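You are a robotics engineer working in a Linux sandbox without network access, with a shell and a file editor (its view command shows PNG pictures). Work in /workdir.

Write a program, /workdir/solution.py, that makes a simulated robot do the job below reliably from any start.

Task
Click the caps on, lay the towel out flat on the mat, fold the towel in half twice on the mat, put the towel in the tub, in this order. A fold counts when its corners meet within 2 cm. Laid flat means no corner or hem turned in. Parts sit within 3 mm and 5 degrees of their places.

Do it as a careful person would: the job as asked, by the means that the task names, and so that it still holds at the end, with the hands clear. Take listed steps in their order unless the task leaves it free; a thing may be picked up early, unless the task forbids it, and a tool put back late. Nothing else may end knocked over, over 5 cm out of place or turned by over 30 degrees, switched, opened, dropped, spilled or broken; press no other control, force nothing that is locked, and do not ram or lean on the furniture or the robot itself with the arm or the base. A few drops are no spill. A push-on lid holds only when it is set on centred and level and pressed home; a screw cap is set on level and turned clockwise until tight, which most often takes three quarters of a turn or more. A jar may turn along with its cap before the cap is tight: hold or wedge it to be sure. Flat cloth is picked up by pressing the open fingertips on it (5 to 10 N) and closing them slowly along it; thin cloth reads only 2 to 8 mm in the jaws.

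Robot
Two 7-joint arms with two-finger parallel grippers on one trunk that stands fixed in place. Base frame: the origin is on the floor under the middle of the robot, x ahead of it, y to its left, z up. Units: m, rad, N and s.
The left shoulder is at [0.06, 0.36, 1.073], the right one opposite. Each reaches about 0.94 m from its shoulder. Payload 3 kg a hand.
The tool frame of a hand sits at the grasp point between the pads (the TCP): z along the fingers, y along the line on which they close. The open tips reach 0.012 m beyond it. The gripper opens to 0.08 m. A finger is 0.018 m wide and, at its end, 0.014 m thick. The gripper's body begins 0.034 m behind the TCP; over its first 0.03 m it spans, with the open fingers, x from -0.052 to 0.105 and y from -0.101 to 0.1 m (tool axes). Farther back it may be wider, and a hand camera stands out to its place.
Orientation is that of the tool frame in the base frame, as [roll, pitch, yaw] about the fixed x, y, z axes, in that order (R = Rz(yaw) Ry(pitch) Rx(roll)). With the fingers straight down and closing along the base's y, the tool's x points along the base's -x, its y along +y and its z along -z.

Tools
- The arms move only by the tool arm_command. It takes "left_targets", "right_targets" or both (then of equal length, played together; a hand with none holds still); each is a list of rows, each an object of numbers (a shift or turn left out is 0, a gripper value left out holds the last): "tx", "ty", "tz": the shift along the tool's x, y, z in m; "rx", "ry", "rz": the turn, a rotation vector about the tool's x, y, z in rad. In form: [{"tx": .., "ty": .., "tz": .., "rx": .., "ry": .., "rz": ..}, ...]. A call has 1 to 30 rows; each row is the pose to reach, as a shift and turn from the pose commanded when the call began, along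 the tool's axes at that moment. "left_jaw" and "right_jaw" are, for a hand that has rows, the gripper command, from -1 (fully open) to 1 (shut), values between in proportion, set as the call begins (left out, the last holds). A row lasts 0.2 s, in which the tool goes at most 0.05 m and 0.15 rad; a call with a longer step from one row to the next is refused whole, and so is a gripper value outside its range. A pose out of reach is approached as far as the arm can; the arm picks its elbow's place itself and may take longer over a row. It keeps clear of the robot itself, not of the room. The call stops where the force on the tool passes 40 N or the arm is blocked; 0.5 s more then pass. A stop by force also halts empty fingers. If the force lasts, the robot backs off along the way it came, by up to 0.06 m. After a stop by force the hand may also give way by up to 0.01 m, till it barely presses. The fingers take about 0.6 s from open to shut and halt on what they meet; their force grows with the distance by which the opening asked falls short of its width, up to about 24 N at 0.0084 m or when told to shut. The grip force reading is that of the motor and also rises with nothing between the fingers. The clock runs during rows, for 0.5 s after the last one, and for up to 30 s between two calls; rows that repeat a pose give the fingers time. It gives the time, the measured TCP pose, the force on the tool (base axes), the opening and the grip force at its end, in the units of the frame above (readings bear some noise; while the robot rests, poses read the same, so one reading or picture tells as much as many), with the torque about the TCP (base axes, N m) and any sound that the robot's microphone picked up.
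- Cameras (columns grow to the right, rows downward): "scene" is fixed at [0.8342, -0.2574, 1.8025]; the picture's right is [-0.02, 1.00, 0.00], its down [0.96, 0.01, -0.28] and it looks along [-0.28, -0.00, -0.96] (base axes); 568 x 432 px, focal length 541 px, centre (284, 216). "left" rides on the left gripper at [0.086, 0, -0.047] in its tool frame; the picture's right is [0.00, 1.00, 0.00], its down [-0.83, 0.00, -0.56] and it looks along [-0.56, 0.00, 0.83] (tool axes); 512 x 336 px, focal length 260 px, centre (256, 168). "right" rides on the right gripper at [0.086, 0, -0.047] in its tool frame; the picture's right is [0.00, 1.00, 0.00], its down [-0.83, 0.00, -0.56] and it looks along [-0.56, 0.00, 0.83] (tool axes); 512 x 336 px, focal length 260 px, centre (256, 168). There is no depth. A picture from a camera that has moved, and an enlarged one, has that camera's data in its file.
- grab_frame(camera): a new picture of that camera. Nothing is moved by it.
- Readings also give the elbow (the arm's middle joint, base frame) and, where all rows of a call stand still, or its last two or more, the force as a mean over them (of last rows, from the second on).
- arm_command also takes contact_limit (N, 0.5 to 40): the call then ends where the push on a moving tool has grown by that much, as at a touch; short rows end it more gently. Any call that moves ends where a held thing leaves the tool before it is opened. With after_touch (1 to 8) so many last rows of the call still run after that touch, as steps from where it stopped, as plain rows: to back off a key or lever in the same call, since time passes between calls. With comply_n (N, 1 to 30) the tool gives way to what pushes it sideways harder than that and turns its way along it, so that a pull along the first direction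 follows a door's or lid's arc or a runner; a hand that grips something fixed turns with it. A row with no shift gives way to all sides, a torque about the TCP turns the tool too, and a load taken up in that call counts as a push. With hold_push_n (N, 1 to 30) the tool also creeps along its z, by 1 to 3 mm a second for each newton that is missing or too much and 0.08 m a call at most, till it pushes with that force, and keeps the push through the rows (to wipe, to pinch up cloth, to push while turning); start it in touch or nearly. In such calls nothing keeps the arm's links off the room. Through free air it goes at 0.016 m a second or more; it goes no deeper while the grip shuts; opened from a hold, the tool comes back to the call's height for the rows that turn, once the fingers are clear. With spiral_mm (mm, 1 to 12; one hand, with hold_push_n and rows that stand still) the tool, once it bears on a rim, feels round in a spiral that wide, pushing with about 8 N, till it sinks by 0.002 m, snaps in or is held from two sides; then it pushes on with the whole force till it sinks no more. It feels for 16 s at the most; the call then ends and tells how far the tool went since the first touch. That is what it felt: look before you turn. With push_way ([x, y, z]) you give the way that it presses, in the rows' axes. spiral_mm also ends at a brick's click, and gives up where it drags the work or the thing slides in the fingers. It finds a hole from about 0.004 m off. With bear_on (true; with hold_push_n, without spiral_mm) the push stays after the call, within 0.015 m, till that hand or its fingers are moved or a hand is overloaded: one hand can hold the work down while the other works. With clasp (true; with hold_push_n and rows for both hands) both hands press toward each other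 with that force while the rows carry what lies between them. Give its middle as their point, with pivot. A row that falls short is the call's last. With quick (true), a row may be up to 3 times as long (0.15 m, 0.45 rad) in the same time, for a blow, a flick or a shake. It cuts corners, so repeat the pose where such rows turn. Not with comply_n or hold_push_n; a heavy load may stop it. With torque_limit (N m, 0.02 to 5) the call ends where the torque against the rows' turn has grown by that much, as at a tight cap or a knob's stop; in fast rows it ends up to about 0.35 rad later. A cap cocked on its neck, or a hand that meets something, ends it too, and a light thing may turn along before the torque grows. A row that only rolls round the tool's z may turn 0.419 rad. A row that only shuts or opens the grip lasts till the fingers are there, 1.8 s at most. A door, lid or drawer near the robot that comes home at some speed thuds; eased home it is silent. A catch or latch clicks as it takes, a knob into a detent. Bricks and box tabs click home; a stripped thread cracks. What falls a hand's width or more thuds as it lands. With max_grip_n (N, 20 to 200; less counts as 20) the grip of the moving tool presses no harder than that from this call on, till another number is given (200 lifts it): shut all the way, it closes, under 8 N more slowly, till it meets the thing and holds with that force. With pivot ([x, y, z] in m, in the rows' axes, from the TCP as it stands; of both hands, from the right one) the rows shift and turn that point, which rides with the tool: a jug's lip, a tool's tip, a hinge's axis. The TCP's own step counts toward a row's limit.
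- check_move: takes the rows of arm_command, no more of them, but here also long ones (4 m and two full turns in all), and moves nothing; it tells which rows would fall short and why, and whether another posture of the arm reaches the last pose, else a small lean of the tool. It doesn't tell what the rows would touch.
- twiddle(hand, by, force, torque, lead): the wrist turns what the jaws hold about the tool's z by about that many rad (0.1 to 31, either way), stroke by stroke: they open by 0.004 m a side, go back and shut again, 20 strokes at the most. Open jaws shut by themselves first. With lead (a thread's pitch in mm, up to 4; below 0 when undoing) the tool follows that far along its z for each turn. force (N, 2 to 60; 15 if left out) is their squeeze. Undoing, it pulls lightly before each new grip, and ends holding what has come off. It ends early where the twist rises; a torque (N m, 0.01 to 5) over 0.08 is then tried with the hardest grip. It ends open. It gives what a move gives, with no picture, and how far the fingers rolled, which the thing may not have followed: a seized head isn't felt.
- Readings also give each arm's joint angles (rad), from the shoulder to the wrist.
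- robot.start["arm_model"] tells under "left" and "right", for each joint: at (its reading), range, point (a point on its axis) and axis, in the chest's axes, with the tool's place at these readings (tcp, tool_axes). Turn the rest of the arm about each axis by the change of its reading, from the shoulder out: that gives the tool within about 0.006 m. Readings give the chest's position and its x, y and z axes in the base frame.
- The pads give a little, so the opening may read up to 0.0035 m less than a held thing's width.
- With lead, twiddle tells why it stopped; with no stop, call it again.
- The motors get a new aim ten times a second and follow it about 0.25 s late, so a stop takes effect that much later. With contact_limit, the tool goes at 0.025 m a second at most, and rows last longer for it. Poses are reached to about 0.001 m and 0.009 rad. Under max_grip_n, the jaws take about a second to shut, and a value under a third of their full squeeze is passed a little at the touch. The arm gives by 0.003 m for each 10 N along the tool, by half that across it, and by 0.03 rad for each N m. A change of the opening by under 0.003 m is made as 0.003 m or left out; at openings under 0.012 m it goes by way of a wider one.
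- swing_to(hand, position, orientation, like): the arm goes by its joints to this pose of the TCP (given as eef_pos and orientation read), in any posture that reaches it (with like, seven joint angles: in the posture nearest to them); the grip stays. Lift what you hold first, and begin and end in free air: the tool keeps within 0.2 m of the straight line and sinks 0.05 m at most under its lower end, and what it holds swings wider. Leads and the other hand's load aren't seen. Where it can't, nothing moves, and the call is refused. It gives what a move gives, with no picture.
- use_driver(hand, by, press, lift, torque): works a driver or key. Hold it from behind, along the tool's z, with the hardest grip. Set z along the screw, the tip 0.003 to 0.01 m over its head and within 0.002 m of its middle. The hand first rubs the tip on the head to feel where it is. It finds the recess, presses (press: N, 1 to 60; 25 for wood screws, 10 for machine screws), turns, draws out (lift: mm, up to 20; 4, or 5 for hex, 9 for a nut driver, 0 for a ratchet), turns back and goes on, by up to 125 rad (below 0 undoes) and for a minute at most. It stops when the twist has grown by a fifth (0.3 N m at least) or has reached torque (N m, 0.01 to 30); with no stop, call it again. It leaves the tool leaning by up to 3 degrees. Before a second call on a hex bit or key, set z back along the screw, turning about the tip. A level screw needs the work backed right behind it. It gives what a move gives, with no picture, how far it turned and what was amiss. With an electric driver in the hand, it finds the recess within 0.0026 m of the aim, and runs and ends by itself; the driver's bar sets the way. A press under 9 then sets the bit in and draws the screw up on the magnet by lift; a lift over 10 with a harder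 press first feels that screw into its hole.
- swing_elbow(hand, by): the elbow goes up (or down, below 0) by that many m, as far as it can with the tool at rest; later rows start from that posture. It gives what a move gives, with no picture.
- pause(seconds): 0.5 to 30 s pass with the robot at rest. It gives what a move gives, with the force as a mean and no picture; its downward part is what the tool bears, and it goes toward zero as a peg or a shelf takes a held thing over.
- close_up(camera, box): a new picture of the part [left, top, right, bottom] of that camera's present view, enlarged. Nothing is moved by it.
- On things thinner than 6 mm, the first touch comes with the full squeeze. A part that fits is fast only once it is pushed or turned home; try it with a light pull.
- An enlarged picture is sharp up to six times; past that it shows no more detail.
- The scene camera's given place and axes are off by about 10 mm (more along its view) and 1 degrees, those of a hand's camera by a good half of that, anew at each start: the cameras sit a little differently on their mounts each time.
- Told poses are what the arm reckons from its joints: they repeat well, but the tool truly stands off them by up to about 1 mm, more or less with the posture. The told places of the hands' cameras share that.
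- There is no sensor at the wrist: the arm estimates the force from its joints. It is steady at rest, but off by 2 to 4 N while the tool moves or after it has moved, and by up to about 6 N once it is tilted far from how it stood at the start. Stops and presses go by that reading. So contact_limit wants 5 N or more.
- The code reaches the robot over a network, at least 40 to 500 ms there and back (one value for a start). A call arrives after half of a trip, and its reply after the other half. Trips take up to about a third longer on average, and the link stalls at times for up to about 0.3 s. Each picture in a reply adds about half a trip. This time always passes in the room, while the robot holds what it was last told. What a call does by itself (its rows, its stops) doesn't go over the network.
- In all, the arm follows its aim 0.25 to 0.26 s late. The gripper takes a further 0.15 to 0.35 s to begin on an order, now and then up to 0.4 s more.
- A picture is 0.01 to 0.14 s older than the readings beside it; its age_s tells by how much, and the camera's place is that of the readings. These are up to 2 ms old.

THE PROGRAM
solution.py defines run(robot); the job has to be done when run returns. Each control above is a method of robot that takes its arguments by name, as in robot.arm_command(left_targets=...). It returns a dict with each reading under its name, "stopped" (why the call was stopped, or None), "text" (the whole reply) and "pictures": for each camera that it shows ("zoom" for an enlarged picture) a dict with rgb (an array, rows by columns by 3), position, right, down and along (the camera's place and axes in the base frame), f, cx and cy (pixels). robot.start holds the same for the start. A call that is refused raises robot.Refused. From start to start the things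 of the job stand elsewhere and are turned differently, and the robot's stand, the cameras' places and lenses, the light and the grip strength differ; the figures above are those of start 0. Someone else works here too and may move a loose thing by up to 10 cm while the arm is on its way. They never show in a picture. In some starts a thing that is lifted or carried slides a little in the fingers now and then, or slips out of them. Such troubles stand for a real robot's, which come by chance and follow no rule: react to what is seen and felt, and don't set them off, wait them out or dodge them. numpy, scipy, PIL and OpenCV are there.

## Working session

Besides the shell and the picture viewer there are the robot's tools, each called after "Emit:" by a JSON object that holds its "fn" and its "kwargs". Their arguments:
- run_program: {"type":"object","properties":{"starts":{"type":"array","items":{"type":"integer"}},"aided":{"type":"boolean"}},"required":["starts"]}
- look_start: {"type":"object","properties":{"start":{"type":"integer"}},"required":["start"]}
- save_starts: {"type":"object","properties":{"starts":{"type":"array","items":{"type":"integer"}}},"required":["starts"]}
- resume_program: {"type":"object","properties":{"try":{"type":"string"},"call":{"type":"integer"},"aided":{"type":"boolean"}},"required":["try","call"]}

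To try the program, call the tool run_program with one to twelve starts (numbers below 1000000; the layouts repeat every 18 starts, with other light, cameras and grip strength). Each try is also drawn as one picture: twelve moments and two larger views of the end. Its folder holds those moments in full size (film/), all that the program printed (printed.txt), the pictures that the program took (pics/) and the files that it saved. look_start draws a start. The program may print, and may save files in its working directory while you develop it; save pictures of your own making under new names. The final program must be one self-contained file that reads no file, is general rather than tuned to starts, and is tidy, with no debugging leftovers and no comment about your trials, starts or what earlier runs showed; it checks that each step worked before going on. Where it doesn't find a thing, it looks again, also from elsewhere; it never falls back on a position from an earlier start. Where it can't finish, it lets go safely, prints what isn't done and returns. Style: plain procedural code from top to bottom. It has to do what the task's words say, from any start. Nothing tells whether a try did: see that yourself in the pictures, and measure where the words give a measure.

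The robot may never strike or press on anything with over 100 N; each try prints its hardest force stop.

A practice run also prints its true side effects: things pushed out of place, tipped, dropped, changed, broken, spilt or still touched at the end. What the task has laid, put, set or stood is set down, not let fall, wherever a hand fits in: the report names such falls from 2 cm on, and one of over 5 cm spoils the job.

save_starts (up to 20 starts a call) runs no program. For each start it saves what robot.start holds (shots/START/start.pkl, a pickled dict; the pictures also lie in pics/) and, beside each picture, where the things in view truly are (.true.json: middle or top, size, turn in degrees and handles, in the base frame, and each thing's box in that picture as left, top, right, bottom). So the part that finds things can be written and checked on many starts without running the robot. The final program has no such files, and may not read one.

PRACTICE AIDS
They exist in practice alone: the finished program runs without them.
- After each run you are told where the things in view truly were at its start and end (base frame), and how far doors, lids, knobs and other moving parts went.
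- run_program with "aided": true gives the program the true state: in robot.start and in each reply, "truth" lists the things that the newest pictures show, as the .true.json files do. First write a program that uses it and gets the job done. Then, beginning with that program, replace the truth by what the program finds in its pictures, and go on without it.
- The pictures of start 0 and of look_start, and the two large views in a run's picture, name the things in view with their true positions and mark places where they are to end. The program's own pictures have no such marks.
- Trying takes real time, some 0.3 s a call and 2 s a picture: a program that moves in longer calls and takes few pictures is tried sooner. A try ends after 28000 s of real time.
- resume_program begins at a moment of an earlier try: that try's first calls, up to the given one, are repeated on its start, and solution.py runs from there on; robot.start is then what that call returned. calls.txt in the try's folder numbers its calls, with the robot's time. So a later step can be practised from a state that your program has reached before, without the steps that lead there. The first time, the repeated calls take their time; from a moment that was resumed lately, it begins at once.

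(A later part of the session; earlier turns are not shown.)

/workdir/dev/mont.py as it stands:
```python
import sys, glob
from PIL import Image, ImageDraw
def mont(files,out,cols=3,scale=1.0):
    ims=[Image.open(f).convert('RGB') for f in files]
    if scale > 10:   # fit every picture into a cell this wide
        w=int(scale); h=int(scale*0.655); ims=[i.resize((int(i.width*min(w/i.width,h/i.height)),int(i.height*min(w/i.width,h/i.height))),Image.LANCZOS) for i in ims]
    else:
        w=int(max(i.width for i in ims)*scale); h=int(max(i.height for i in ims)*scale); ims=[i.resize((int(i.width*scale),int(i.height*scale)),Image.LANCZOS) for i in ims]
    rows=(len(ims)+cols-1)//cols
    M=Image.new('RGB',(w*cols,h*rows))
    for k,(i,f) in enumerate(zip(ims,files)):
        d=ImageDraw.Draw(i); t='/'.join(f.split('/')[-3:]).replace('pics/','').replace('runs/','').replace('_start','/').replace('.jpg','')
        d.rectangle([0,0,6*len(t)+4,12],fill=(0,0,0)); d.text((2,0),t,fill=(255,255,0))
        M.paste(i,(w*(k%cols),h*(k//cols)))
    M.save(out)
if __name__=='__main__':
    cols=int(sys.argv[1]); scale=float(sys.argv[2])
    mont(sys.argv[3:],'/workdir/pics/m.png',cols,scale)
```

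```bash
cd /workdir; cat dev/t32.py; for s in 0 1 4 5 6 8 12 13 14 16 17; do echo == $s; awk '/offset2/{f=1} f{print} /FOLD2 MAX/{if(f)exit}' runs/066_start$s/notes.txt | grep -v POSTURE | cut -c1-110; done
```

```text
import json,sys,numpy as np,pickle,re
for run in sys.argv[1:]:
    L=[json.loads(l) for l in open(f'/workdir/runs/{run}/log.jsonl')]
    notes=open(f'/workdir/runs/{run}/notes.txt').read().split('\n')
    M=pickle.load(open(f'/workdir/runs/{run}/state.pkl','rb'))['mat']
    ns=lambda key:[int(l[1:].split()[0]) for l in notes if key in l]
    a=[n for n in ns('FOLD1')][0]; b=[n for n in ns('hung') if n>a][0]
    def C(n):
        t=[t for t in L[n]['r'].get('truth',[]) if t['name']=='towel']
        return (np.array(t[0]['own_corners'])-[*M,0.74])*1000 if t else None
    c0=C(a); print(run,[l.split('] ')[1] for l in notes if l and a<int(l[1:].split()[0])<b and ('ridge' in l or ('hems' in l and 'MAX' not in l))][-3:])
    for n,tag in ((b-4,'above'),(b-2,'down'),(b-1,'pinched')):
        c=C(n); r=L[n]['r']
        if c is not None: print('  ',tag,L[n]['call'],(c-c0)[:,:2].round().astype(int).tolist(), 'L',((np.array(r['left_eef_pos'])-[*M,.752])*1000).round(1))
    print('   hung z',C(b)[:,2].round(),'laid y',C(b+1)[:,1].round(),'tipped y',C(b+3)[:,1].round())
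== 0
[154 270s] offset2 2.2 5.2
[158 276s] ridge 2.5 l z5.9 F6.6 gap6.5 
[158 276s] ridge 2.5 r z4.8 F6.7 gap2.0 
[159 279s] hung MAX18 -144,-132,36 -148,-125,29 -143,-126,34 -148,-116,45
[160 282s] laid MAX19 -151,-73,8 -152,-74,2 -145,-70,3 -151,-55,3
[162 286s] tipped MAX18 -153,-69,7 -152,-73,3 -145,-70,3 -151,-55,3
[182 317s] FOLD2 (0.15,0.151,0.9452)
[182 317s] FOLD2 MAX17 -151,-66,7 -149,-72,3 -143,-68,3 -151,-55,2
== 1
[150 253s] offset2 -1.5 -0.5
[154 261s] ridge 2.5 l z5.2 F7.8 gap3.8 
[154 261s] ridge 2.5 r z5.1 F7.1 gap2.2 
[155 264s] hung MAX25 -139,-132,31 -141,-126,29 -144,-109,29 -139,-107,35
[156 267s] laid MAX20 -146,-74,4 -145,-75,2 -140,-68,2 -143,-55,2
[158 271s] tipped MAX17 -143,-69,5 -143,-72,3 -140,-68,2 -143,-55,2
[172 292s] FOLD2 (0.15,0.1531,0.9054)
[172 292s] FOLD2 MAX17 -143,-69,5 -143,-72,3 -140,-68,2 -143,-55,2
== 4
[148 291s] offset2 0.8 0.8
[152 300s] ridge 2.5 l z4.9 F2.4 gap4.7 
[152 300s] ridge 2.5 r z4.9 F10.2 gap2.2 
[153 303s] hung MAX34 -104,-132,53 -104,-104,44 -104,-102,38 -95,-99,50
[154 306s] laid MAX30 -97,-66,8 -101,-66,3 -95,-59,2 -89,-38,2
[156 311s] tipped MAX27 -98,-59,9 -100,-63,3 -94,-58,2 -89,-38,2
[161 316s] ODD  ['left hand out of reach, approached as far as the arm can: row 2 (row 2: the arm would me
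[179 347s] FOLD2 (0.1509,0.1566,0.927)
[179 347s] FOLD2 MAX26 -98,-59,9 -100,-62,3 -94,-57,2 -89,-38,2
== 5
[158 274s] offset2 -3.7 -5.7
[162 281s] ridge 2.5 l z5.1 F3.7 gap4.2 
[162 281s] ridge 2.5 r z4.6 F7.4 gap3.1 
[163 285s] hung MAX36 -153,-136,39 -144,-107,31 -149,-101,29 -151,-100,43
[164 288s] laid MAX42 -150,-73,4 -150,-73,2 -151,-69,2 -147,-31,2
[166 296s] tipped MAX42 -150,-67,5 -149,-72,3 -150,-68,2 -147,-30,2
[180 317s] FOLD2 (0.152,0.1538,0.9307)
[180 317s] FOLD2 MAX42 -150,-67,5 -149,-72,3 -150,-68,2 -147,-30,2
== 6
== 8
[174 357s] offset2 -9.0 -14.7
[178 366s] ridge 2.5 l z5.0 F7.1 gap3.7 
[178 366s] ridge 2.5 r z4.9 F6.6 gap1.9 
[179 370s] hung MAX44 -100,-140,49 -86,-136,52 -107,-115,45 -108,-101,68
[180 373s] laid MAX83 -94,-73,2 -91,-44,2 -114,-35,2 -102,10,2
[182 378s] tipped MAX61 -106,-51,2 -98,-38,3 -114,-34,2 -102,10,2
[196 402s] FOLD2 (0.1449,0.1624,0.8875)
[196 402s] FOLD2 MAX61 -106,-51,2 -98,-38,3 -114,-34,2 -102,10,2
== 12
== 13
[235 415s] offset2 -1.6 -0.8
[239 422s] ridge 2.5 l z5.3 F8.0 gap3.5 
[239 422s] ridge 2.5 r z3.4 F4.2 gap2.8 
[240 425s] hung MAX46 -150,-142,41 -146,-141,31 -152,-112,28 -154,-99,50
[241 429s] laid MAX41 -158,-69,10 -156,-73,8 -154,-69,6 -157,-32,2
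[243 433s] tipped MAX41 -155,-68,10 -154,-73,9 -153,-69,7 -157,-32,2
[257 453s] FOLD2 (0.153,0.158,0.9129)
[257 453s] FOLD2 MAX41 -155,-68,10 -154,-73,9 -153,-69,7 -157,-32,2
== 14
[165 334s] offset2 -0.4 -0.9
[169 343s] ridge 2.5 l z5.5 F8.9 gap5.3 
[169 343s] ridge 2.5 r z4.6 F7.9 gap3.2 
[170 346s] hung MAX26 -145,-129,33 -148,-118,29 -150,-103,28 -147,-104,39
[171 350s] laid MAX21 -150,-75,6 -149,-72,2 -149,-68,2 -151,-54,3
[173 355s] tipped MAX17 -152,-67,7 -148,-71,3 -149,-68,2 -151,-54,3
[190 385s] FOLD2 (0.154,0.1547,0.9252)
[190 385s] FOLD2 MAX17 -153,-64,8 -148,-71,3 -149,-68,2 -151,-54,3
== 16
[170 297s] offset2 0.5 1.2
[174 305s] ridge 2.5 l z4.3 F6.5 gap4.9 
[174 305s] ridge 2.5 r z5.2 F7.4 gap1.9 
[175 308s] hung MAX19 -145,-130,33 -147,-123,30 -139,-120,32 -143,-111,35
[176 312s] laid MAX19 -146,-77,11 -147,-76,5 -141,-68,4 -144,-59,4
[178 316s] tipped MAX15 -144,-73,11 -145,-74,6 -141,-68,4 -144,-59,4
[198 343s] FOLD2 (0.1503,0.1517,0.9366)
[198 343s] FOLD2 MAX14 -144,-70,12 -144,-73,7 -141,-68,5 -144,-59,5
== 17
[154 303s] offset2 0.5 -0.3
[158 312s] ridge 2.5 l z4.9 F4.8 gap4.0 
[158 312s] ridge 2.5 r z4.7 F7.8 gap2.2 
[159 315s] hung MAX29 -139,-138,38 -147,-114,29 -144,-112,28 -144,-109,42
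[160 318s] laid MAX29 -142,-75,12 -148,-75,3 -143,-71,2 -147,-48,2
[162 323s] tipped MAX28 -140,-73,13 -147,-74,3 -143,-71,2 -147,-48,2
[176 347s] FOLD2 (0.1505,0.1573,0.9436)
[176 347s] FOLD2 MAX28 -140,-73,13 -147,-74,3 -143,-71,2 -147,-48,2
```

```bash
cd /workdir; grep -n "def " dev/d_fold_v3.py; sed -n '/into the tub/,$p' dev/d_fold_v3.py | cut -c1-200; grep -l "scoop" runs/*/notes.txt | tr '\n' ' '
```

```text
10:def see_folded():
19:def size_of(outline):
25:def lay_crease(ways, hanging, onward):
35:def first_fold_ways(grips, last):
48:def strip_places():
58:def first_fold(ends):
75:def abreast(steps):
83:def roomiest(choices):
97:def second_fold_ways(outline):
111:def slide_upper(outline):
118:def second_fold():
141:def tub_ways(middle, span, angle):
154:def gather_crease(ways, tucks, outward):
169:def put_in_tub(outline):
# ---------------------------------------------------------------- into the tub

def tub_ways(middle, span, angle):
    """Ways from grips on the crease up and over the tub (to the sixth pose), and down into it away from the robot."""
    tub, yaw, _ = W.things["tub"]
    back, ahead, end = toward(angle + np.pi / 2), toward(yaw), yaw + np.pi / 2
    first, last = tub - W.tubfirst * ahead, tub + W.tublast * ahead
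    for z, x in itertools.product((0.19, 0.22), (0.0, 0.04, -0.04)):
        steps = [(middle + by * back, TOUCH + up, span, angle) for by, up in ((0.0, 0.0), (0.01, 0.04), (0.05, 0.12))]
        steps += [(xy, TOUCH + z, span, angle + part * (end - angle))
                  for xy, part in ((middle + 0.04 * back, 0.15), ((middle + tub) / 2 + [x, 0.0], 0.55), (tub - 0.05 * ahead, 1.0))]
        steps += [(first, TOUCH + 0.14, span, end)] + [(xy, z + 0.012, span, end) for xy, z, _ in laying(first, last, 0.1)]
        yield abreast(steps)


def gather_crease(ways, tucks, outward):
    """Set one finger of each hand on the folded towel and turn its crease up against it with the other."""
    S, tilt, z, mode = W.scoop
    poses = {side: way[0] + pose_at(S / 2 * outward, z, 0.0, -tilt * outward) for side, way in ways.items()}
    go_above({side: SimpleNamespace(pose=pose, gap=S) for side, pose in poses.items()}, tucks)
    bear_down(poses, 0.0); show('down', 'left'); show('down', 'right'); peek('down', 'left', poses['left'][:2], 0.05)
    if mode == 0:
        move({side: pose - pose_at(S / 2 * outward, 0.0) for side, pose in poses.items()}, step=0.004, gaps=dict.fromkeys(SIDES, 0.0), max_grip_n=20)
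    for part in np.arange(1, mode + 1) / max(mode, 1):
        move({side: pose - pose_at(part * S / 2 * outward, 0.0) for side, pose in poses.items()}, step=0.004,
             gaps=dict.fromkeys(SIDES, (1 - part) * S), max_grip_n=200 if part < 1 else 20)
    set_jaws(SIDES, 0.0, max_grip_n=20); show('scooped', 'left'); show('scooped', 'right'); peek('scooped', 'left', poses['left'][:2], 0.05); meet('scooped')
    return all(map(holds_cloth, SIDES))


def put_in_tub(outline):
    """Take the folded towel by both ends of its last crease and lay it into the tub; tells whether the hands did so."""
    near, far = named(frame_of(outline))["left"]
    outward = left_of(unit(far - near))
    grip = (near + far) / 2 - (W.scoop[0] - 0.006) * outward, np.linalg.norm(far - near) - 0.022, heading(outward) + np.pi / 2
    see_tub()
    ways, tucks = roomiest(tub_ways(*grip))
    if not gather_crease(ways, tucks, outward):
        let_go(*SIDES)
        return False
    if not carry({side: way[1:6] for side, way in ways.items()}, step=0.025, rest=2):
        return False
    peek('over', 'left', W.things['tub'][0], 0.2); meet('over')
    if not carry({side: way[6:] for side, way in ways.items()}, step=0.015):
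        return False
    set_jaws(SIDES, 0.03, max_grip_n=200)
    move({side: raised(pose_of(side), 0.09) for side in SIDES}, step=0.02)
    W.towel = W.things["tub"][0]
    return True
runs/036_start0/notes.txt runs/037_start0/notes.txt runs/038_start0/notes.txt runs/048_start7/notes.txt runs/049_start0/notes.txt runs/049_start10/notes.txt runs/049_start6/notes.txt runs/049_start8/notes.txt runs/051_start10/notes.txt runs/052_start10/notes.txt runs/053_start10/notes.txt runs/054_start10/notes.txt runs/055_start10/notes.txt runs/056_start10/notes.txt runs/057_start10/notes.txt runs/060_start10/notes.txt runs/062_start17/notes.txt runs/064_start1/notes.txt runs/064_start12/notes.txt runs/064_start13/notes.txt runs/064_start14/notes.txt runs/064_start5/notes.txt 
```

```bash
cd /workdir; ls runs/066_start14 runs/066_start16 | tr '\n' ' '; python3 dev/mont.py 3 500 runs/066_start14/s*_FOLD2.jpg runs/066_start16/s*_FOLD2.jpg runs/066_start5/s*_FOLD2.jpg runs/066_start14/s*_hem.jpg runs/066_start5/s*_hem.jpg
```

```text
runs/066_start14: FOLD29.pkl FOLD2z10.pkl TUB14.pkl TUBz15.pkl calls.txt film film.png hem8.pkl hem9.pkl log.jsonl notes.txt pics printed.txt s01_one.jpg s02_two.jpg s03_two.jpg s04_flat.jpg s05_flat.jpg s06_flat.jpg s07_strip.jpg s08_hem.jpg s09_hem.jpg s10_FOLD2.jpg s11_A.jpg s12_D.jpg s13_over.jpg s14_in.jpg s15_TUB.jpg solution.py state.pkl strip7.pkl  runs/066_start16: FOLD29.pkl FOLD2z10.pkl TUB14.pkl TUBz15.pkl calls.txt film film.png hem8.pkl hem9.pkl log.jsonl notes.txt pics printed.txt s01_one.jpg s02_two.jpg s03_two.jpg s04_flat.jpg s05_flat.jpg s06_flat.jpg s07_strip.jpg s08_hem.jpg s09_hem.jpg s10_FOLD2.jpg s11_A.jpg s12_D.jpg s13_over.jpg s14_in.jpg s15_TUB.jpg solution.py state.pkl strip7.pkl 
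```

View /workdir/pics/m.png

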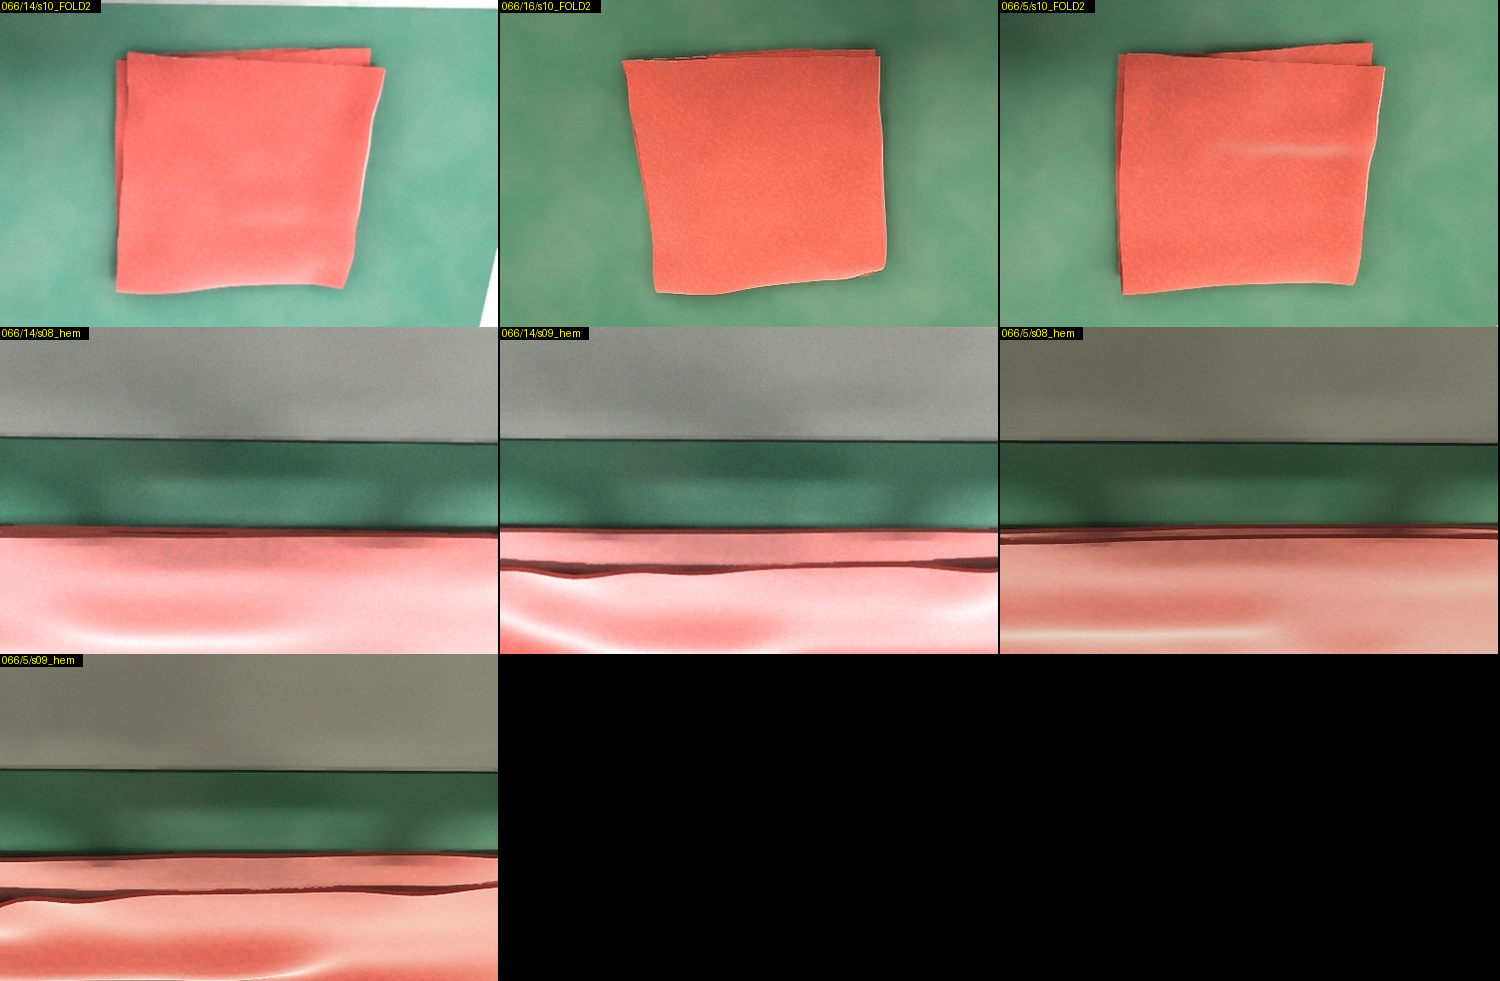

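```bash
cd /workdir; for s in 1 12 13 14 5; do echo == $s; grep -A4 "scooped l" runs/064_start$s/notes.txt | cut -c1-120 | grep -v POSTURE | head -6; grep "FOLD2\|TUB" runs/064_start$s/notes.txt | cut -c1-120; done
```

```text
== 1
[183 317s] scooped l z7.6 F6.6 gap10.8 
[183 317s] scooped r z7.9 F5.6 gap2.0 
[184 317s] scooped MAX33 -105,-11,16 -105,-14,13 -129,-21,2 -135,-15,2
[186 322s] over MAX234 -50,254,211 -50,251,207 -22,244,5 -49,445,76
[187 326s] in MAX207 -145,255,33 -145,253,30 -29,247,5 -47,435,15
[170 295s] FOLD2 (0.1521,0.1642,0.9028)
[170 295s] FOLD2 MAX16 -124,-20,7 -121,-25,5 -137,-28,4 -136,-22,2
[196 341s] TUB (0.165,0.201,0.7872)
[196 341s] TUB MAX213 -165,259,13 -159,257,12 -30,247,5 -45,435,11
== 12
[185 363s] scooped l z7.7 F3.4 gap0.0 
[185 363s] scooped r z7.1 F5.4 gap3.2 
[186 363s] scooped MAX23 -117,-16,6 -118,-2,4 -127,-22,2 -137,-16,2
[188 367s] FAILED
[205 400s] pinch R [-2. -1.] 0 lean0.0 l z5.4 F7.4 gap2.2 
[172 335s] FOLD2 (0.1549,0.1558,0.9129)
[172 335s] FOLD2 MAX19 -150,-17,4 -133,-12,5 -132,-24,2 -137,-17,2
== 13
[438 764s] scooped l z7.0 F10.2 gap0.0 
[438 764s] scooped r z4.9 F0.3 gap0.0 
[439 764s] scooped MAX116 -51,-61,2 -20,-10,2 -136,-12,2 -136,4,2
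[441 767s] FAILED
[443 772s] tight way -0.02639
[425 742s] FOLD2 (0.186,0.188,0.7563)
[425 742s] FOLD2 MAX116 -50,-62,2 -20,-10,2 -136,-7,9 -136,-2,10
== 14
[207 414s] scooped l z7.0 F3.2 gap2.5 
[207 414s] scooped r z5.5 F3.3 gap2.4 
[208 414s] scooped MAX29 -129,-12,15 -130,-18,12 -156,-8,3 -154,-9,2
[210 420s] over MAX188 -53,260,215 -53,254,211 -59,243,27 -52,359,64
[211 425s] in MAX136 -146,260,34 -146,253,31 -55,243,27 -86,373,7
[194 387s] FOLD2 (0.157,0.164,0.8872)
[194 387s] FOLD2 MAX27 -158,-14,13 -149,-28,2 -166,-7,3 -156,-10,2
[220 443s] TUB (0.1463,0.2139,0.8247)
[220 443s] TUB MAX137 -160,258,19 -157,259,7 -55,243,26 -86,373,7
== 5
[297 504s] scooped l z6.4 F0.8 gap2.8 
[297 504s] scooped r z6.2 F21.4 gap3.1 
[298 504s] scooped MAX38 -116,-27,17 -119,-21,32 -142,-17,2 -117,-24,13
[300 509s] over MAX230 -50,249,212 -51,254,228 -73,414,64 -51,252,209
[301 513s] in MAX171 -146,248,34 -146,254,51 -73,401,5 -146,251,31
[284 480s] FOLD2 (0.1529,0.1553,0.9289)
[284 480s] FOLD2 MAX18 -146,-36,3 -148,-28,6 -145,-18,2 -143,-32,2
[310 526s] TUB (0.1514,0.1743,0.9066)
[310 526s] TUB MAX181 -166,247,7 -175,258,11 -72,401,5 -165,245,6
```

```bash
cd /workdir; sed -n '/^def second_fold_ways/,/into the tub/p' dev/d_fold_v3.py | cut -c1-190; sed -n '/^def lay_crease/,/^def first_fold_ways/p' runs/064_start1/solution.py | cut -c1-190;  sed -n '/^def second_fold_ways/,/into the tub/p' runs/064_start1/solution.py | cut -c1-190; for s in 1 12 14 5; do echo == $s; awk '/STRIP/{f=1} f{print} /FOLD2 MAX/{if(f)exit}' runs/064_start$s/notes.txt | grep -v "POSTURE\|room" | cut -c1-100 | tail -n 9; done
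```

```text
def second_fold_ways(outline):
    """Ways from grips on the middle of the strip's hems and of its crease up (to the fourth pose), and down to the left."""
    ends = named(frame_of(outline))
    along = unit(ends["left"].mean(0) - ends["right"].mean(0))
    middle = np.mean([*ends.values()], (0, 1)) - W.bias2 * along
    across = (outline - middle)[abs((outline - middle) @ along) < 0.04] @ left_of(along)
    near, far = np.median(across[across > 0]) - W.inset, np.median(across[across < 0]) + 0.005
    middle, span, angle = middle + (near + far) / 2 * left_of(along), near - far, heading(along) + np.pi / 2
    for y, x in itertools.product((0.1, 0.07, 0.04, 0.0), STRIP_X + np.array([0.0, 0.02, 0.04])):
        first, last = W.mat + [x, max(y - DRAG, -0.1)], W.mat + [x, y]
        steps = [(middle, TOUCH + z, span, angle) for z in (0.0, 0.06, 0.13)] + [(first, TOUCH + 0.165, span, np.pi)]
        yield abreast(steps + [(xy, z, span, np.pi) for xy, z, _ in laying(first, last, 0.145)])


def slide_upper(outline):
    """Press on the upper half of the strip near both ends and slide it a little back from the lower hem."""
    ends = named(frame_of(outline))
    ahead = unit(ends["left"][1] - ends["left"][0])
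    stroke({side: presses_at(side, end.mean(0) + 0.025 * INWARD[side] * left_of(ahead), 0.008 * ahead) for side, end in ends.items()}, 0.0005)


def second_fold():
    """Pinch both layers of the strip across its middle and lay it down doubled again; tells whether the hands did so."""
    for attempt in range(3):
        outline = see_folded()
        short, long, filled = size_of(outline)
        snap('strip', W.view, outline); say('STRIP', short, long, filled); meet('FOLD1')
        if not (0.135 < short < W.wide and 0.275 < long < 0.315 and filled > 0.9):
            return False
        ways, tucks = roomiest(second_fold_ways(outline))
        grips = {side: SimpleNamespace(pose=way[0], gap=0.056) for side, way in ways.items()}
        go_above(grips, tucks); hem_look(ways['left'][0][:2])
        if pinch_ridges(grips) and opening("left") > W.both:
            W.towel = (ways["left"][-1, :2] + ways["right"][-1, :2]) / 2 - [0.0, 0.06]
            return lay_crease(ways, 3, (0.0, W.tip))
        set_jaws(SIDES, 0.056)
        let_go(*SIDES)
        if attempt < 2:
            slide_upper(outline)
    return False


# ---------------------------------------------------------------- into the tub
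def lay_crease(ways, onward, layers, stroke_by):
    """Hang the pinched towel (at the fourth pose), lay it down, tip the crease over and smooth the upper half toward it."""
    if not (carry({side: way[1:4] for side, way in ways.items()}, step=0.025, rest=2) and not meet('hung')
            and carry({side: way[4:] for side, way in ways.items()}, step=0.02)):
        return False
    meet('laid')
    set_jaws(SIDES, 0.03, max_grip_n=200)
    ends = {side: way[-1] for side, way in ways.items()}
    move({side: end + [pose_at(0.035 * onward, 0.0), pose_at(0.035 * onward, 0.02), pose_at(-0.03 * onward, 0.02)]
          for side, end in ends.items()}, step=0.015)
    meet('tipped')
    presses = {side: end + pose_at(-0.03 * onward, 0.0015 * (layers - 1) - 0.008) for side, end in ends.items()}
    bear_down(presses, 0.001); show('smooth', 'left'); show('smooth', 'right')
    move({side: press + pose_at(stroke_by * onward, -0.001) for side, press in presses.items()}, step=0.004)
    move({side: raised(pose_of(side), 0.06) for side in SIDES}, step=0.02)
    return True


def first_fold_ways(grips, last):
def second_fold_ways(near, far):
    """Ways from grips on the middle of the strip's hems and of its crease up (to the fourth pose), and down to the left."""
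    span, angle = np.linalg.norm(near - far), heading(far - near) + np.pi
    for y, x in itertools.product((0.1, 0.07, 0.04, 0.0), STRIP_X + np.array([0.0, 0.02, 0.04])):
        first, last = W.mat + [x, max(y - DRAG, -0.1)], W.mat + [x, y]
        steps = [((near + far) / 2, TOUCH + z, span, angle) for z in (0.0, 0.06, 0.13)] + [(first, TOUCH + 0.165, span, np.pi)]
        yield abreast(steps + [(xy, z, span, np.pi) for xy, z, _ in laying(first, last, 0.145)])


def hems_in(view, xy, ahead):
    """Where the lower hem lies, along a line through a point, and how far it sticks out from under the upper one."""
    along, found = np.arange(-0.025, 0.04, 0.00025), []
    for aside in np.linspace(-0.028, 0.028, 9):
        pixels = project(view, np.c_[xy + aside * left_of(ahead) + np.outer(along, ahead), np.full(len(along), MAT_TOP + 0.002)])
        is_red, light = (cv2.remap(np.float32(image), np.float32(pixels[None]), None, cv2.INTER_LINEAR)[0]
                         for image in (red(view), channels(view)[1]))
        first = np.argmax(np.convolve(is_red, np.ones(8) / 8)[7:] > 0.9)
        dark = light[first:] < 0.7 * np.median(light[first:])
        bands = np.flatnonzero(dark[1:] & ~dark[:-1])
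        found.append((along[first], 0.00025 * min([band for band in bands if band > 12], default=0)))
    lower, bare = np.median(found, 0)
    return xy + lower * ahead, bare


def bare_lower_hem(hem, ahead, overhang):
    """Push the middle of the upper hem back till the fingertips can bear on the lower one; returns where to pinch."""
    pose = pose_at(hem, TOUCH + 0.002, heading(ahead), LEAN * ahead)
    park("right")
    travel("left", pose, 0.056, 0.85, -0.06, 0.035)
    for attempt in range(4):
        view = close_look("left", [[*(hem + (x, y)), MAT_TOP] for x in (-0.04, 0.04) for y in (-0.04, 0.04)], 2)
        lower, bare = hems_in(view, hem, ahead); hem_dump(view); say('hems', (lower - hem) @ ahead, bare, overhang); meet('hems')
        if bare > 0.0065 or attempt == 3:
            return lower + max(0.006, bare - 0.004) * ahead
        press = pose + pose_at(lower - hem + (bare + 0.035) * ahead, 0.0)
        push = pose_at((0.011 - bare + (0.0 if bare or attempt else overhang)) * ahead, 0.0)
        move({"left": raised(press, 0.02)})
        bear_down({"left": press}, 0.0005)
        move({"left": pose_of("left") + push}, step=0.004)
        move({"left": [raised(press + push, 0.02), raised(pose, 0.035)]}, step=0.03)


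def second_fold():
    """Pinch both layers of the strip across its middle and lay it down doubled again; tells whether the hands did so."""
    outline = see_folded()
    short, long, filled = size_of(outline)
    snap('strip', W.view, outline); say('STRIP', short, long, filled); meet('FOLD1'); dump('strip', outline)
    if not (0.135 < short < W.wide and 0.275 < long < 0.315 and filled > 0.9):
        return False
    ends = named(frame_of(outline))
    middle, ahead = np.mean([*ends.values()], (0, 1)), -left_of(unit(ends["left"].mean(0) - ends["right"].mean(0)))
    across = (outline - middle)[abs((outline - middle) @ left_of(ahead)) < 0.04] @ ahead
    hem, crease = np.median(across[across < 0]), np.median(across[across > 0])
    near = bare_lower_hem(middle + hem * ahead, ahead, np.clip(2 * (crease - hem - 0.145), 0.0, 0.012))
    ways, tucks = roomiest(second_fold_ways(near, middle + (crease - 0.005) * ahead))
    grips = {side: SimpleNamespace(pose=way[0], gap=0.056) for side, way in ways.items()}
    go_above(grips, tucks)
    if not pinch_ridges(grips):
        let_go(*SIDES)
        return False
    W.towel = (ways["left"][-1, :2] + ways["right"][-1, :2]) / 2 - [0.0, 0.06]
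    return lay_crease(ways, toward(np.pi / 2), 4, W.stroke2)


# ---------------------------------------------------------------- into the tub
== 1
[149 261s] ridge 1.5 r z5.4 F4.6 gap3.2 
[150 264s] hung MAX14 -130,-73,35 -134,-67,32 -141,-65,30 -137,-64,34
[151 268s] laid MAX13 -130,-34,5 -132,-33,4 -139,-29,3 -136,-22,2
[153 272s] tipped MAX16 -121,-24,7 -122,-26,5 -137,-28,4 -136,-22,2
[155 274s] smooth l z8.9 F2.2 gap30.4 
[155 274s] smooth r z8.1 F0.0 gap30.1 
[157 276s] tight way 0.002407
[170 295s] FOLD2 (0.1521,0.1642,0.9028)
[170 295s] FOLD2 MAX16 -124,-20,7 -121,-25,5 -137,-28,4 -136,-22,2
== 12
[151 296s] ridge 1.5 r z5.1 F5.2 gap2.2 
[152 299s] hung MAX15 -143,-78,38 -132,-70,41 -141,-69,28 -135,-67,34
[153 302s] laid MAX19 -150,-31,6 -137,-20,4 -136,-29,2 -137,-17,2
[155 306s] tipped MAX15 -147,-26,4 -134,-17,5 -133,-27,2 -137,-17,2
[157 309s] smooth l z8.0 F-0.2 gap30.2 
[157 309s] smooth r z8.4 F0.3 gap29.9 
[159 312s] tight way 0.003039
[172 335s] FOLD2 (0.1549,0.1558,0.9129)
[172 335s] FOLD2 MAX19 -150,-17,4 -133,-12,5 -132,-24,2 -137,-17,2
== 14
[173 346s] ridge 1.5 r z4.8 F5.7 gap3.2 
[174 349s] hung MAX42 -152,-96,40 -147,-83,29 -164,-61,48 -155,-54,45
[175 353s] laid MAX29 -152,-33,8 -149,-30,2 -166,-7,3 -156,-10,2
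[177 357s] tipped MAX30 -154,-27,10 -148,-32,2 -166,-7,3 -156,-10,2
[179 360s] smooth l z8.6 F3.4 gap29.5 
[179 360s] smooth r z7.6 F1.4 gap29.5 
[181 363s] tight way 0.00295
[194 387s] FOLD2 (0.157,0.164,0.8872)
[194 387s] FOLD2 MAX27 -158,-14,13 -149,-28,2 -166,-7,3 -156,-10,2
== 5
[263 446s] ridge 1.5 r z4.6 F3.6 gap3.4 
[264 448s] hung MAX43 -149,-77,32 -144,-102,41 -145,-59,38 -146,-76,33
[265 452s] laid MAX18 -147,-36,3 -145,-34,5 -145,-18,2 -143,-32,2
[267 456s] tipped MAX18 -146,-36,3 -147,-31,6 -145,-18,2 -143,-32,2
[269 458s] smooth l z7.7 F0.8 gap30.2 
[269 458s] smooth r z7.7 F-0.2 gap30.5 
[271 460s] tight way -0.004676
[284 480s] FOLD2 (0.1529,0.1553,0.9289)
[284 480s] FOLD2 MAX18 -146,-36,3 -148,-28,6 -145,-18,2 -143,-32,2
```

```bash
cd /workdir; for s in 0 1 4 5 6 8 11 12 13 14 16 17; do echo == $s $(awk '/chord l/{f=1} f{print} /FOLD1 MAX/{if(f)exit}' runs/066_start$s/notes.txt | grep "chord\|offset\|ridge" | sed 's/^\[[^]]*\] //; s/ridge //; s/offset //; s/chord //; s/ z[0-9.-]* F[0-9.-]*//' | tr '\n' '|'); awk '/chord l/{f=1} f{print} /FOLD1 MAX/{if(f)exit}' runs/066_start$s/notes.txt | grep "hung\|laid\|FOLD1" | sed 's/^\[[^]]*\] //; s/MAX[0-9]* //' | tr '\n' '|'; echo; done
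```

```text
== 0 l (299.5,-1.75)|l -1.6 len 293.0|r (296.5,-3.75)|r -2.2 len 297.1|2.5 l gap2.4 |2.5 r gap2.4 |
hung -188,-148,32 -181,-148,33 -167,134,37 -208,139,32|laid -152,-149,5 -149,-149,2 -136,137,2 -151,142,11|FOLD1 -150,-148,4 -149,-149,2 -136,137,2 -149,142,12|
== 1 l (293.5,-2.25)|l -0.7 len 295.0|r (297.5,-3.75)|r -1.8 len 297.1|2.5 l gap2.5 |2.5 r gap2.3 |
hung -189,-149,35 -180,-148,35 -178,147,36 -201,145,34|laid -152,-151,3 -150,-150,2 -147,148,2 -153,145,2|FOLD1 -151,-151,3 -149,-150,2 -147,148,2 -153,145,2|
== 4 l (284,6.5)|l 1.8 len 287.0|r (293.5,-2.75)|r -1.2 len 292.1|2.5 l gap9.4 |2.5 r gap8.6 |
hung -148,-120,34 -129,-118,37 -138,174,32 -144,170,36|laid -102,-120,8 -100,-120,2 -102,175,2 -104,173,2|FOLD1 -91,-119,11 -100,-120,2 -102,175,2 -87,174,4|
== 5 l (295.5,0.25)|l -2.2 len 293.0|r (300,-5.5)|r -3.1 len 296.0|2.5 l gap2.5 |2.5 r gap2.5 |
hung -210,-146,34 -190,-146,36 -189,147,34 -193,146,36|laid -150,-148,14 -137,-136,2 -151,148,2 -152,148,3|FOLD1 -148,-148,14 -137,-136,2 -151,148,2 -149,148,4|
== 6 l (286,5)|l -0.2 len 292.0|r (296.5,-3.75)|r -4.2 len 296.0|2.5 l gap2.2 |2.5 r gap2.2 |
hung -145,-127,54 -126,-113,20 -143,178,32 -148,160,31|laid -84,-126,11 -115,-113,2 -99,182,2 -102,165,3|FOLD1 -81,-124,13 -115,-113,2 -99,182,2 -100,165,4|
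== 8 l (294,0.5)|l 0.4 len 295.2|r (294.5,-4.75)|r -1.8 len 294.0|2.5 l gap0.0 |2.5 r gap2.2 |3.5 l gap2.5 |
hung -135,-147,37 -119,-137,47 -131,149,31 -142,147,33|laid -91,-139,4 -72,-106,2 -96,150,2 -100,145,3|FOLD1 -88,-140,6 -72,-106,2 -96,150,2 -99,145,3|
== 11 l (292,5)|l 1.3 len 289.8|r (303.5,-5.25)|r -6.8 len 294.2|2.5 l gap2.8 |2.5 r gap3.0 |
hung -189,154,33 -188,140,36 -186,-148,51 -194,-137,21|laid -147,156,8 -151,142,2 -135,-151,2 -160,-137,16|FOLD1 -147,156,8 -148,142,4 -131,-151,2 -160,-137,16|
== 12 l (295.5,1.25)|l -1.5 len 295.0|r (301,-5)|r -4.6 len 295.2|2.5 l gap2.5 |2.5 r gap11.9 |
hung -198,-132,55 -186,-130,32 -193,164,31 -196,155,29|laid -133,-132,2 -149,-131,2 -147,166,2 -154,158,2|FOLD1 -110,-137,2 -149,-131,2 -148,166,2 -152,148,2|
== 13 l (296.5,-1.25)|l 1.4 len 294.5|r (294,-6.5)|r -2.2 len 292.0|2.5 l gap2.4 |2.5 r gap2.4 |
hung -200,-145,32 -198,-144,36 -186,151,36 -194,144,35|laid -153,-146,8 -150,-145,5 -148,152,2 -151,147,9|FOLD1 -153,-146,8 -150,-145,6 -148,152,2 -151,147,9|
== 14 l (298.5,-1.25)|l -1.7 len 297.0|r (299,-3.5)|r -2.9 len 296.0|2.5 l gap2.5 |2.5 r gap2.5 |
hung -187,-148,33 -180,-146,33 -190,147,31 -192,146,31|laid -152,-149,3 -150,-149,2 -150,148,2 -153,146,2|FOLD1 -151,-149,3 -149,-149,2 -150,148,2 -153,146,2|
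== 16 l (300,-3)|l 2.4 len 290.0|r (298,-2)|r -1.4 len 298.0|2.5 l gap2.7 |2.5 r gap2.7 |
hung -192,-150,32 -184,-149,32 -176,140,41 -191,145,31|laid -152,-150,4 -149,-148,2 -149,143,2 -153,147,2|FOLD1 -152,-150,4 -149,-148,2 -149,143,2 -153,147,2|
== 17 l (295,-0.5)|l 0.5 len 296.0|r (296.5,-1.25)|r -4.3 len 292.1|2.5 l gap2.5 |2.5 r gap2.5 |
hung -199,-147,34 -182,-147,32 -193,145,32 -195,147,32|laid -149,-146,13 -151,-149,2 -150,147,2 -153,149,3|FOLD1 -149,-146,13 -151,-149,2 -150,147,2 -153,149,3|
```

```bash
cd /workdir; ls runs/066_start5/*.jpg runs/066_start11/*.jpg runs/066_start1/*.jpg | tr '\n' ' ' | sed 's#runs/066_##g'; python3 dev/mont.py 4 400 runs/066_start0/s1[6-9]*.jpg runs/066_start0/s2*.jpg runs/066_start5/s1[7-9]*.jpg runs/066_start5/s2*.jpg runs/066_start11/s1[1-9]*.jpg
```

```text
start1/s01_one.jpg start1/s02_two.jpg start1/s03_two.jpg start1/s04_flat.jpg start1/s05_flat.jpg start1/s06_flat.jpg start1/s07_strip.jpg start1/s08_hem.jpg start1/s09_hem.jpg start1/s10_FOLD2.jpg start1/s11_A.jpg start1/s12_D.jpg start1/s13_over.jpg start1/s14_in.jpg start1/s15_TUB.jpg start1/s16_one.jpg start1/s17_one.jpg start1/s18_letgo.jpg start1/s19_two.jpg start1/s20_one.jpg start1/s21_one.jpg start1/s22_one.jpg start1/s23_one.jpg start1/s24_one.jpg start11/s01_one.jpg start11/s02_two.jpg start11/s03_two.jpg start11/s04_one.jpg start11/s05_letgo.jpg start11/s06_one.jpg start11/s07_two.jpg start11/s08_two.jpg start11/s09_flat.jpg start11/s10_flat.jpg start11/s11_flat.jpg start11/s12_strip.jpg start11/s13_one.jpg start11/s14_one.jpg start11/s15_letgo.jpg start11/s16_two.jpg start11/s17_one.jpg start5/s01_one.jpg start5/s02_two.jpg start5/s03_two.jpg start5/s04_flat.jpg start5/s05_flat.jpg start5/s06_flat.jpg start5/s07_strip.jpg start5/s08_hem.jpg start5/s09_hem.jpg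 start5/s10_FOLD2.jpg start5/s11_A.jpg start5/s12_D.jpg start5/s13_over.jpg start5/s14_in.jpg start5/s15_TUB.jpg start5/s16_one.jpg start5/s17_one.jpg start5/s18_letgo.jpg start5/s19_two.jpg start5/s20_one.jpg start5/s21_two.jpg 
```

View /workdir/pics/m.png

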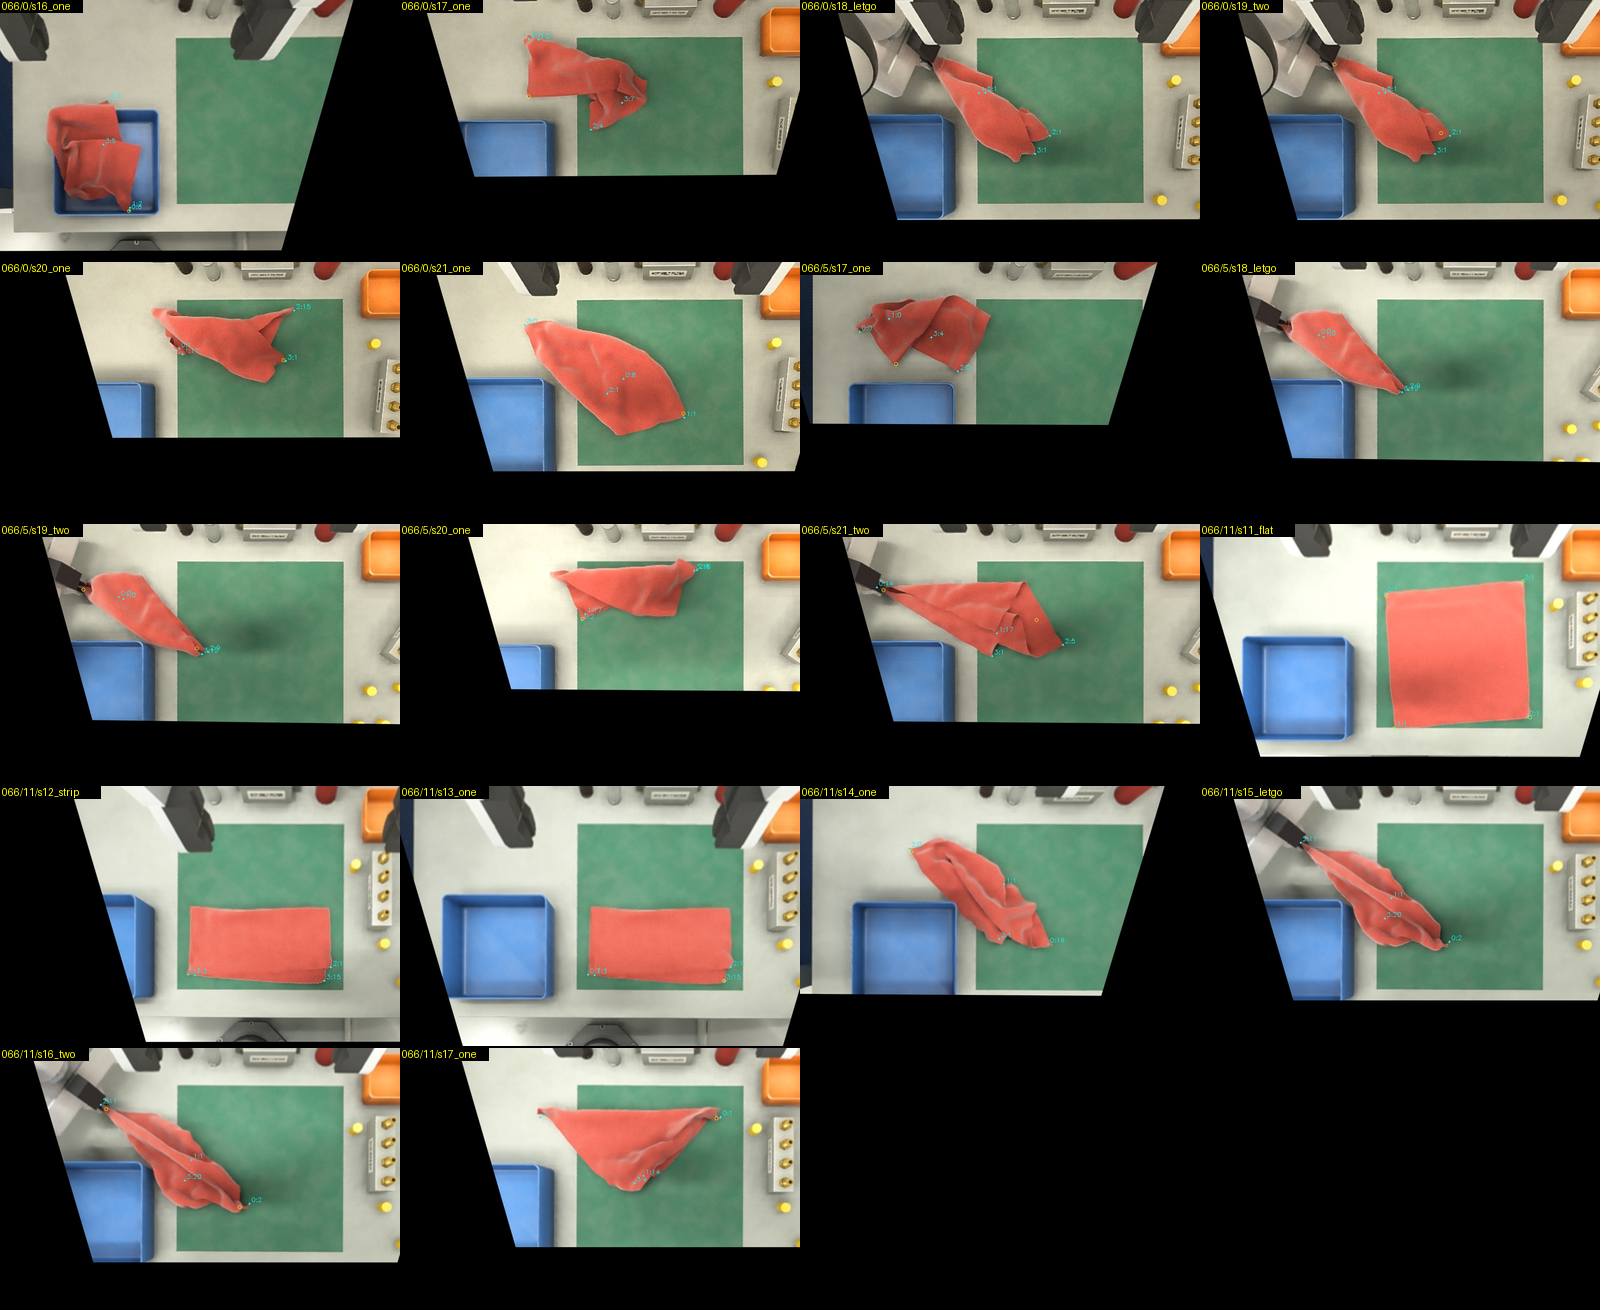

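```bash
cd /workdir; tail -n 12 runs/066_start1/notes.txt | cut -c1-150; ls runs/066_start1/pics | tail -n 4; python3 dev/mont.py 3 500 runs/066_start1/s19*.jpg runs/066_start1/s2[04]*.jpg $(ls runs/066_start1/pics/*.png | tail -n 3)
```

```text
[266 459s] did tips
[275 471s] SEEN 0.437 [399. 399. 170. 156.] [125.   4. 112.   0.] bow 82.6
[279 480s] did one
[287 492s] SEEN 0.435 [399. 398. 171. 153.] [124.   5. 111.   0.] bow 83.3
[291 500s] did one
[299 512s] SEEN 0.435 [399. 399. 170. 155.] [123.   5. 113.   1.] bow 82.8
[303 520s] did one
[311 531s] SEEN 0.435 [400. 399. 174. 152.] [126.   5. 110.   0.] bow 83.4
[315 538s] did one
[323 551s] SEEN 0.435 [398. 398. 172. 154.] [125.   5. 112.   0.] bow 83.1
[327 559s] did one
[327 559s] UNFINISHED the towel does not lie flat
368_right.json
368_right.png
372_left.json
372_left.png
```

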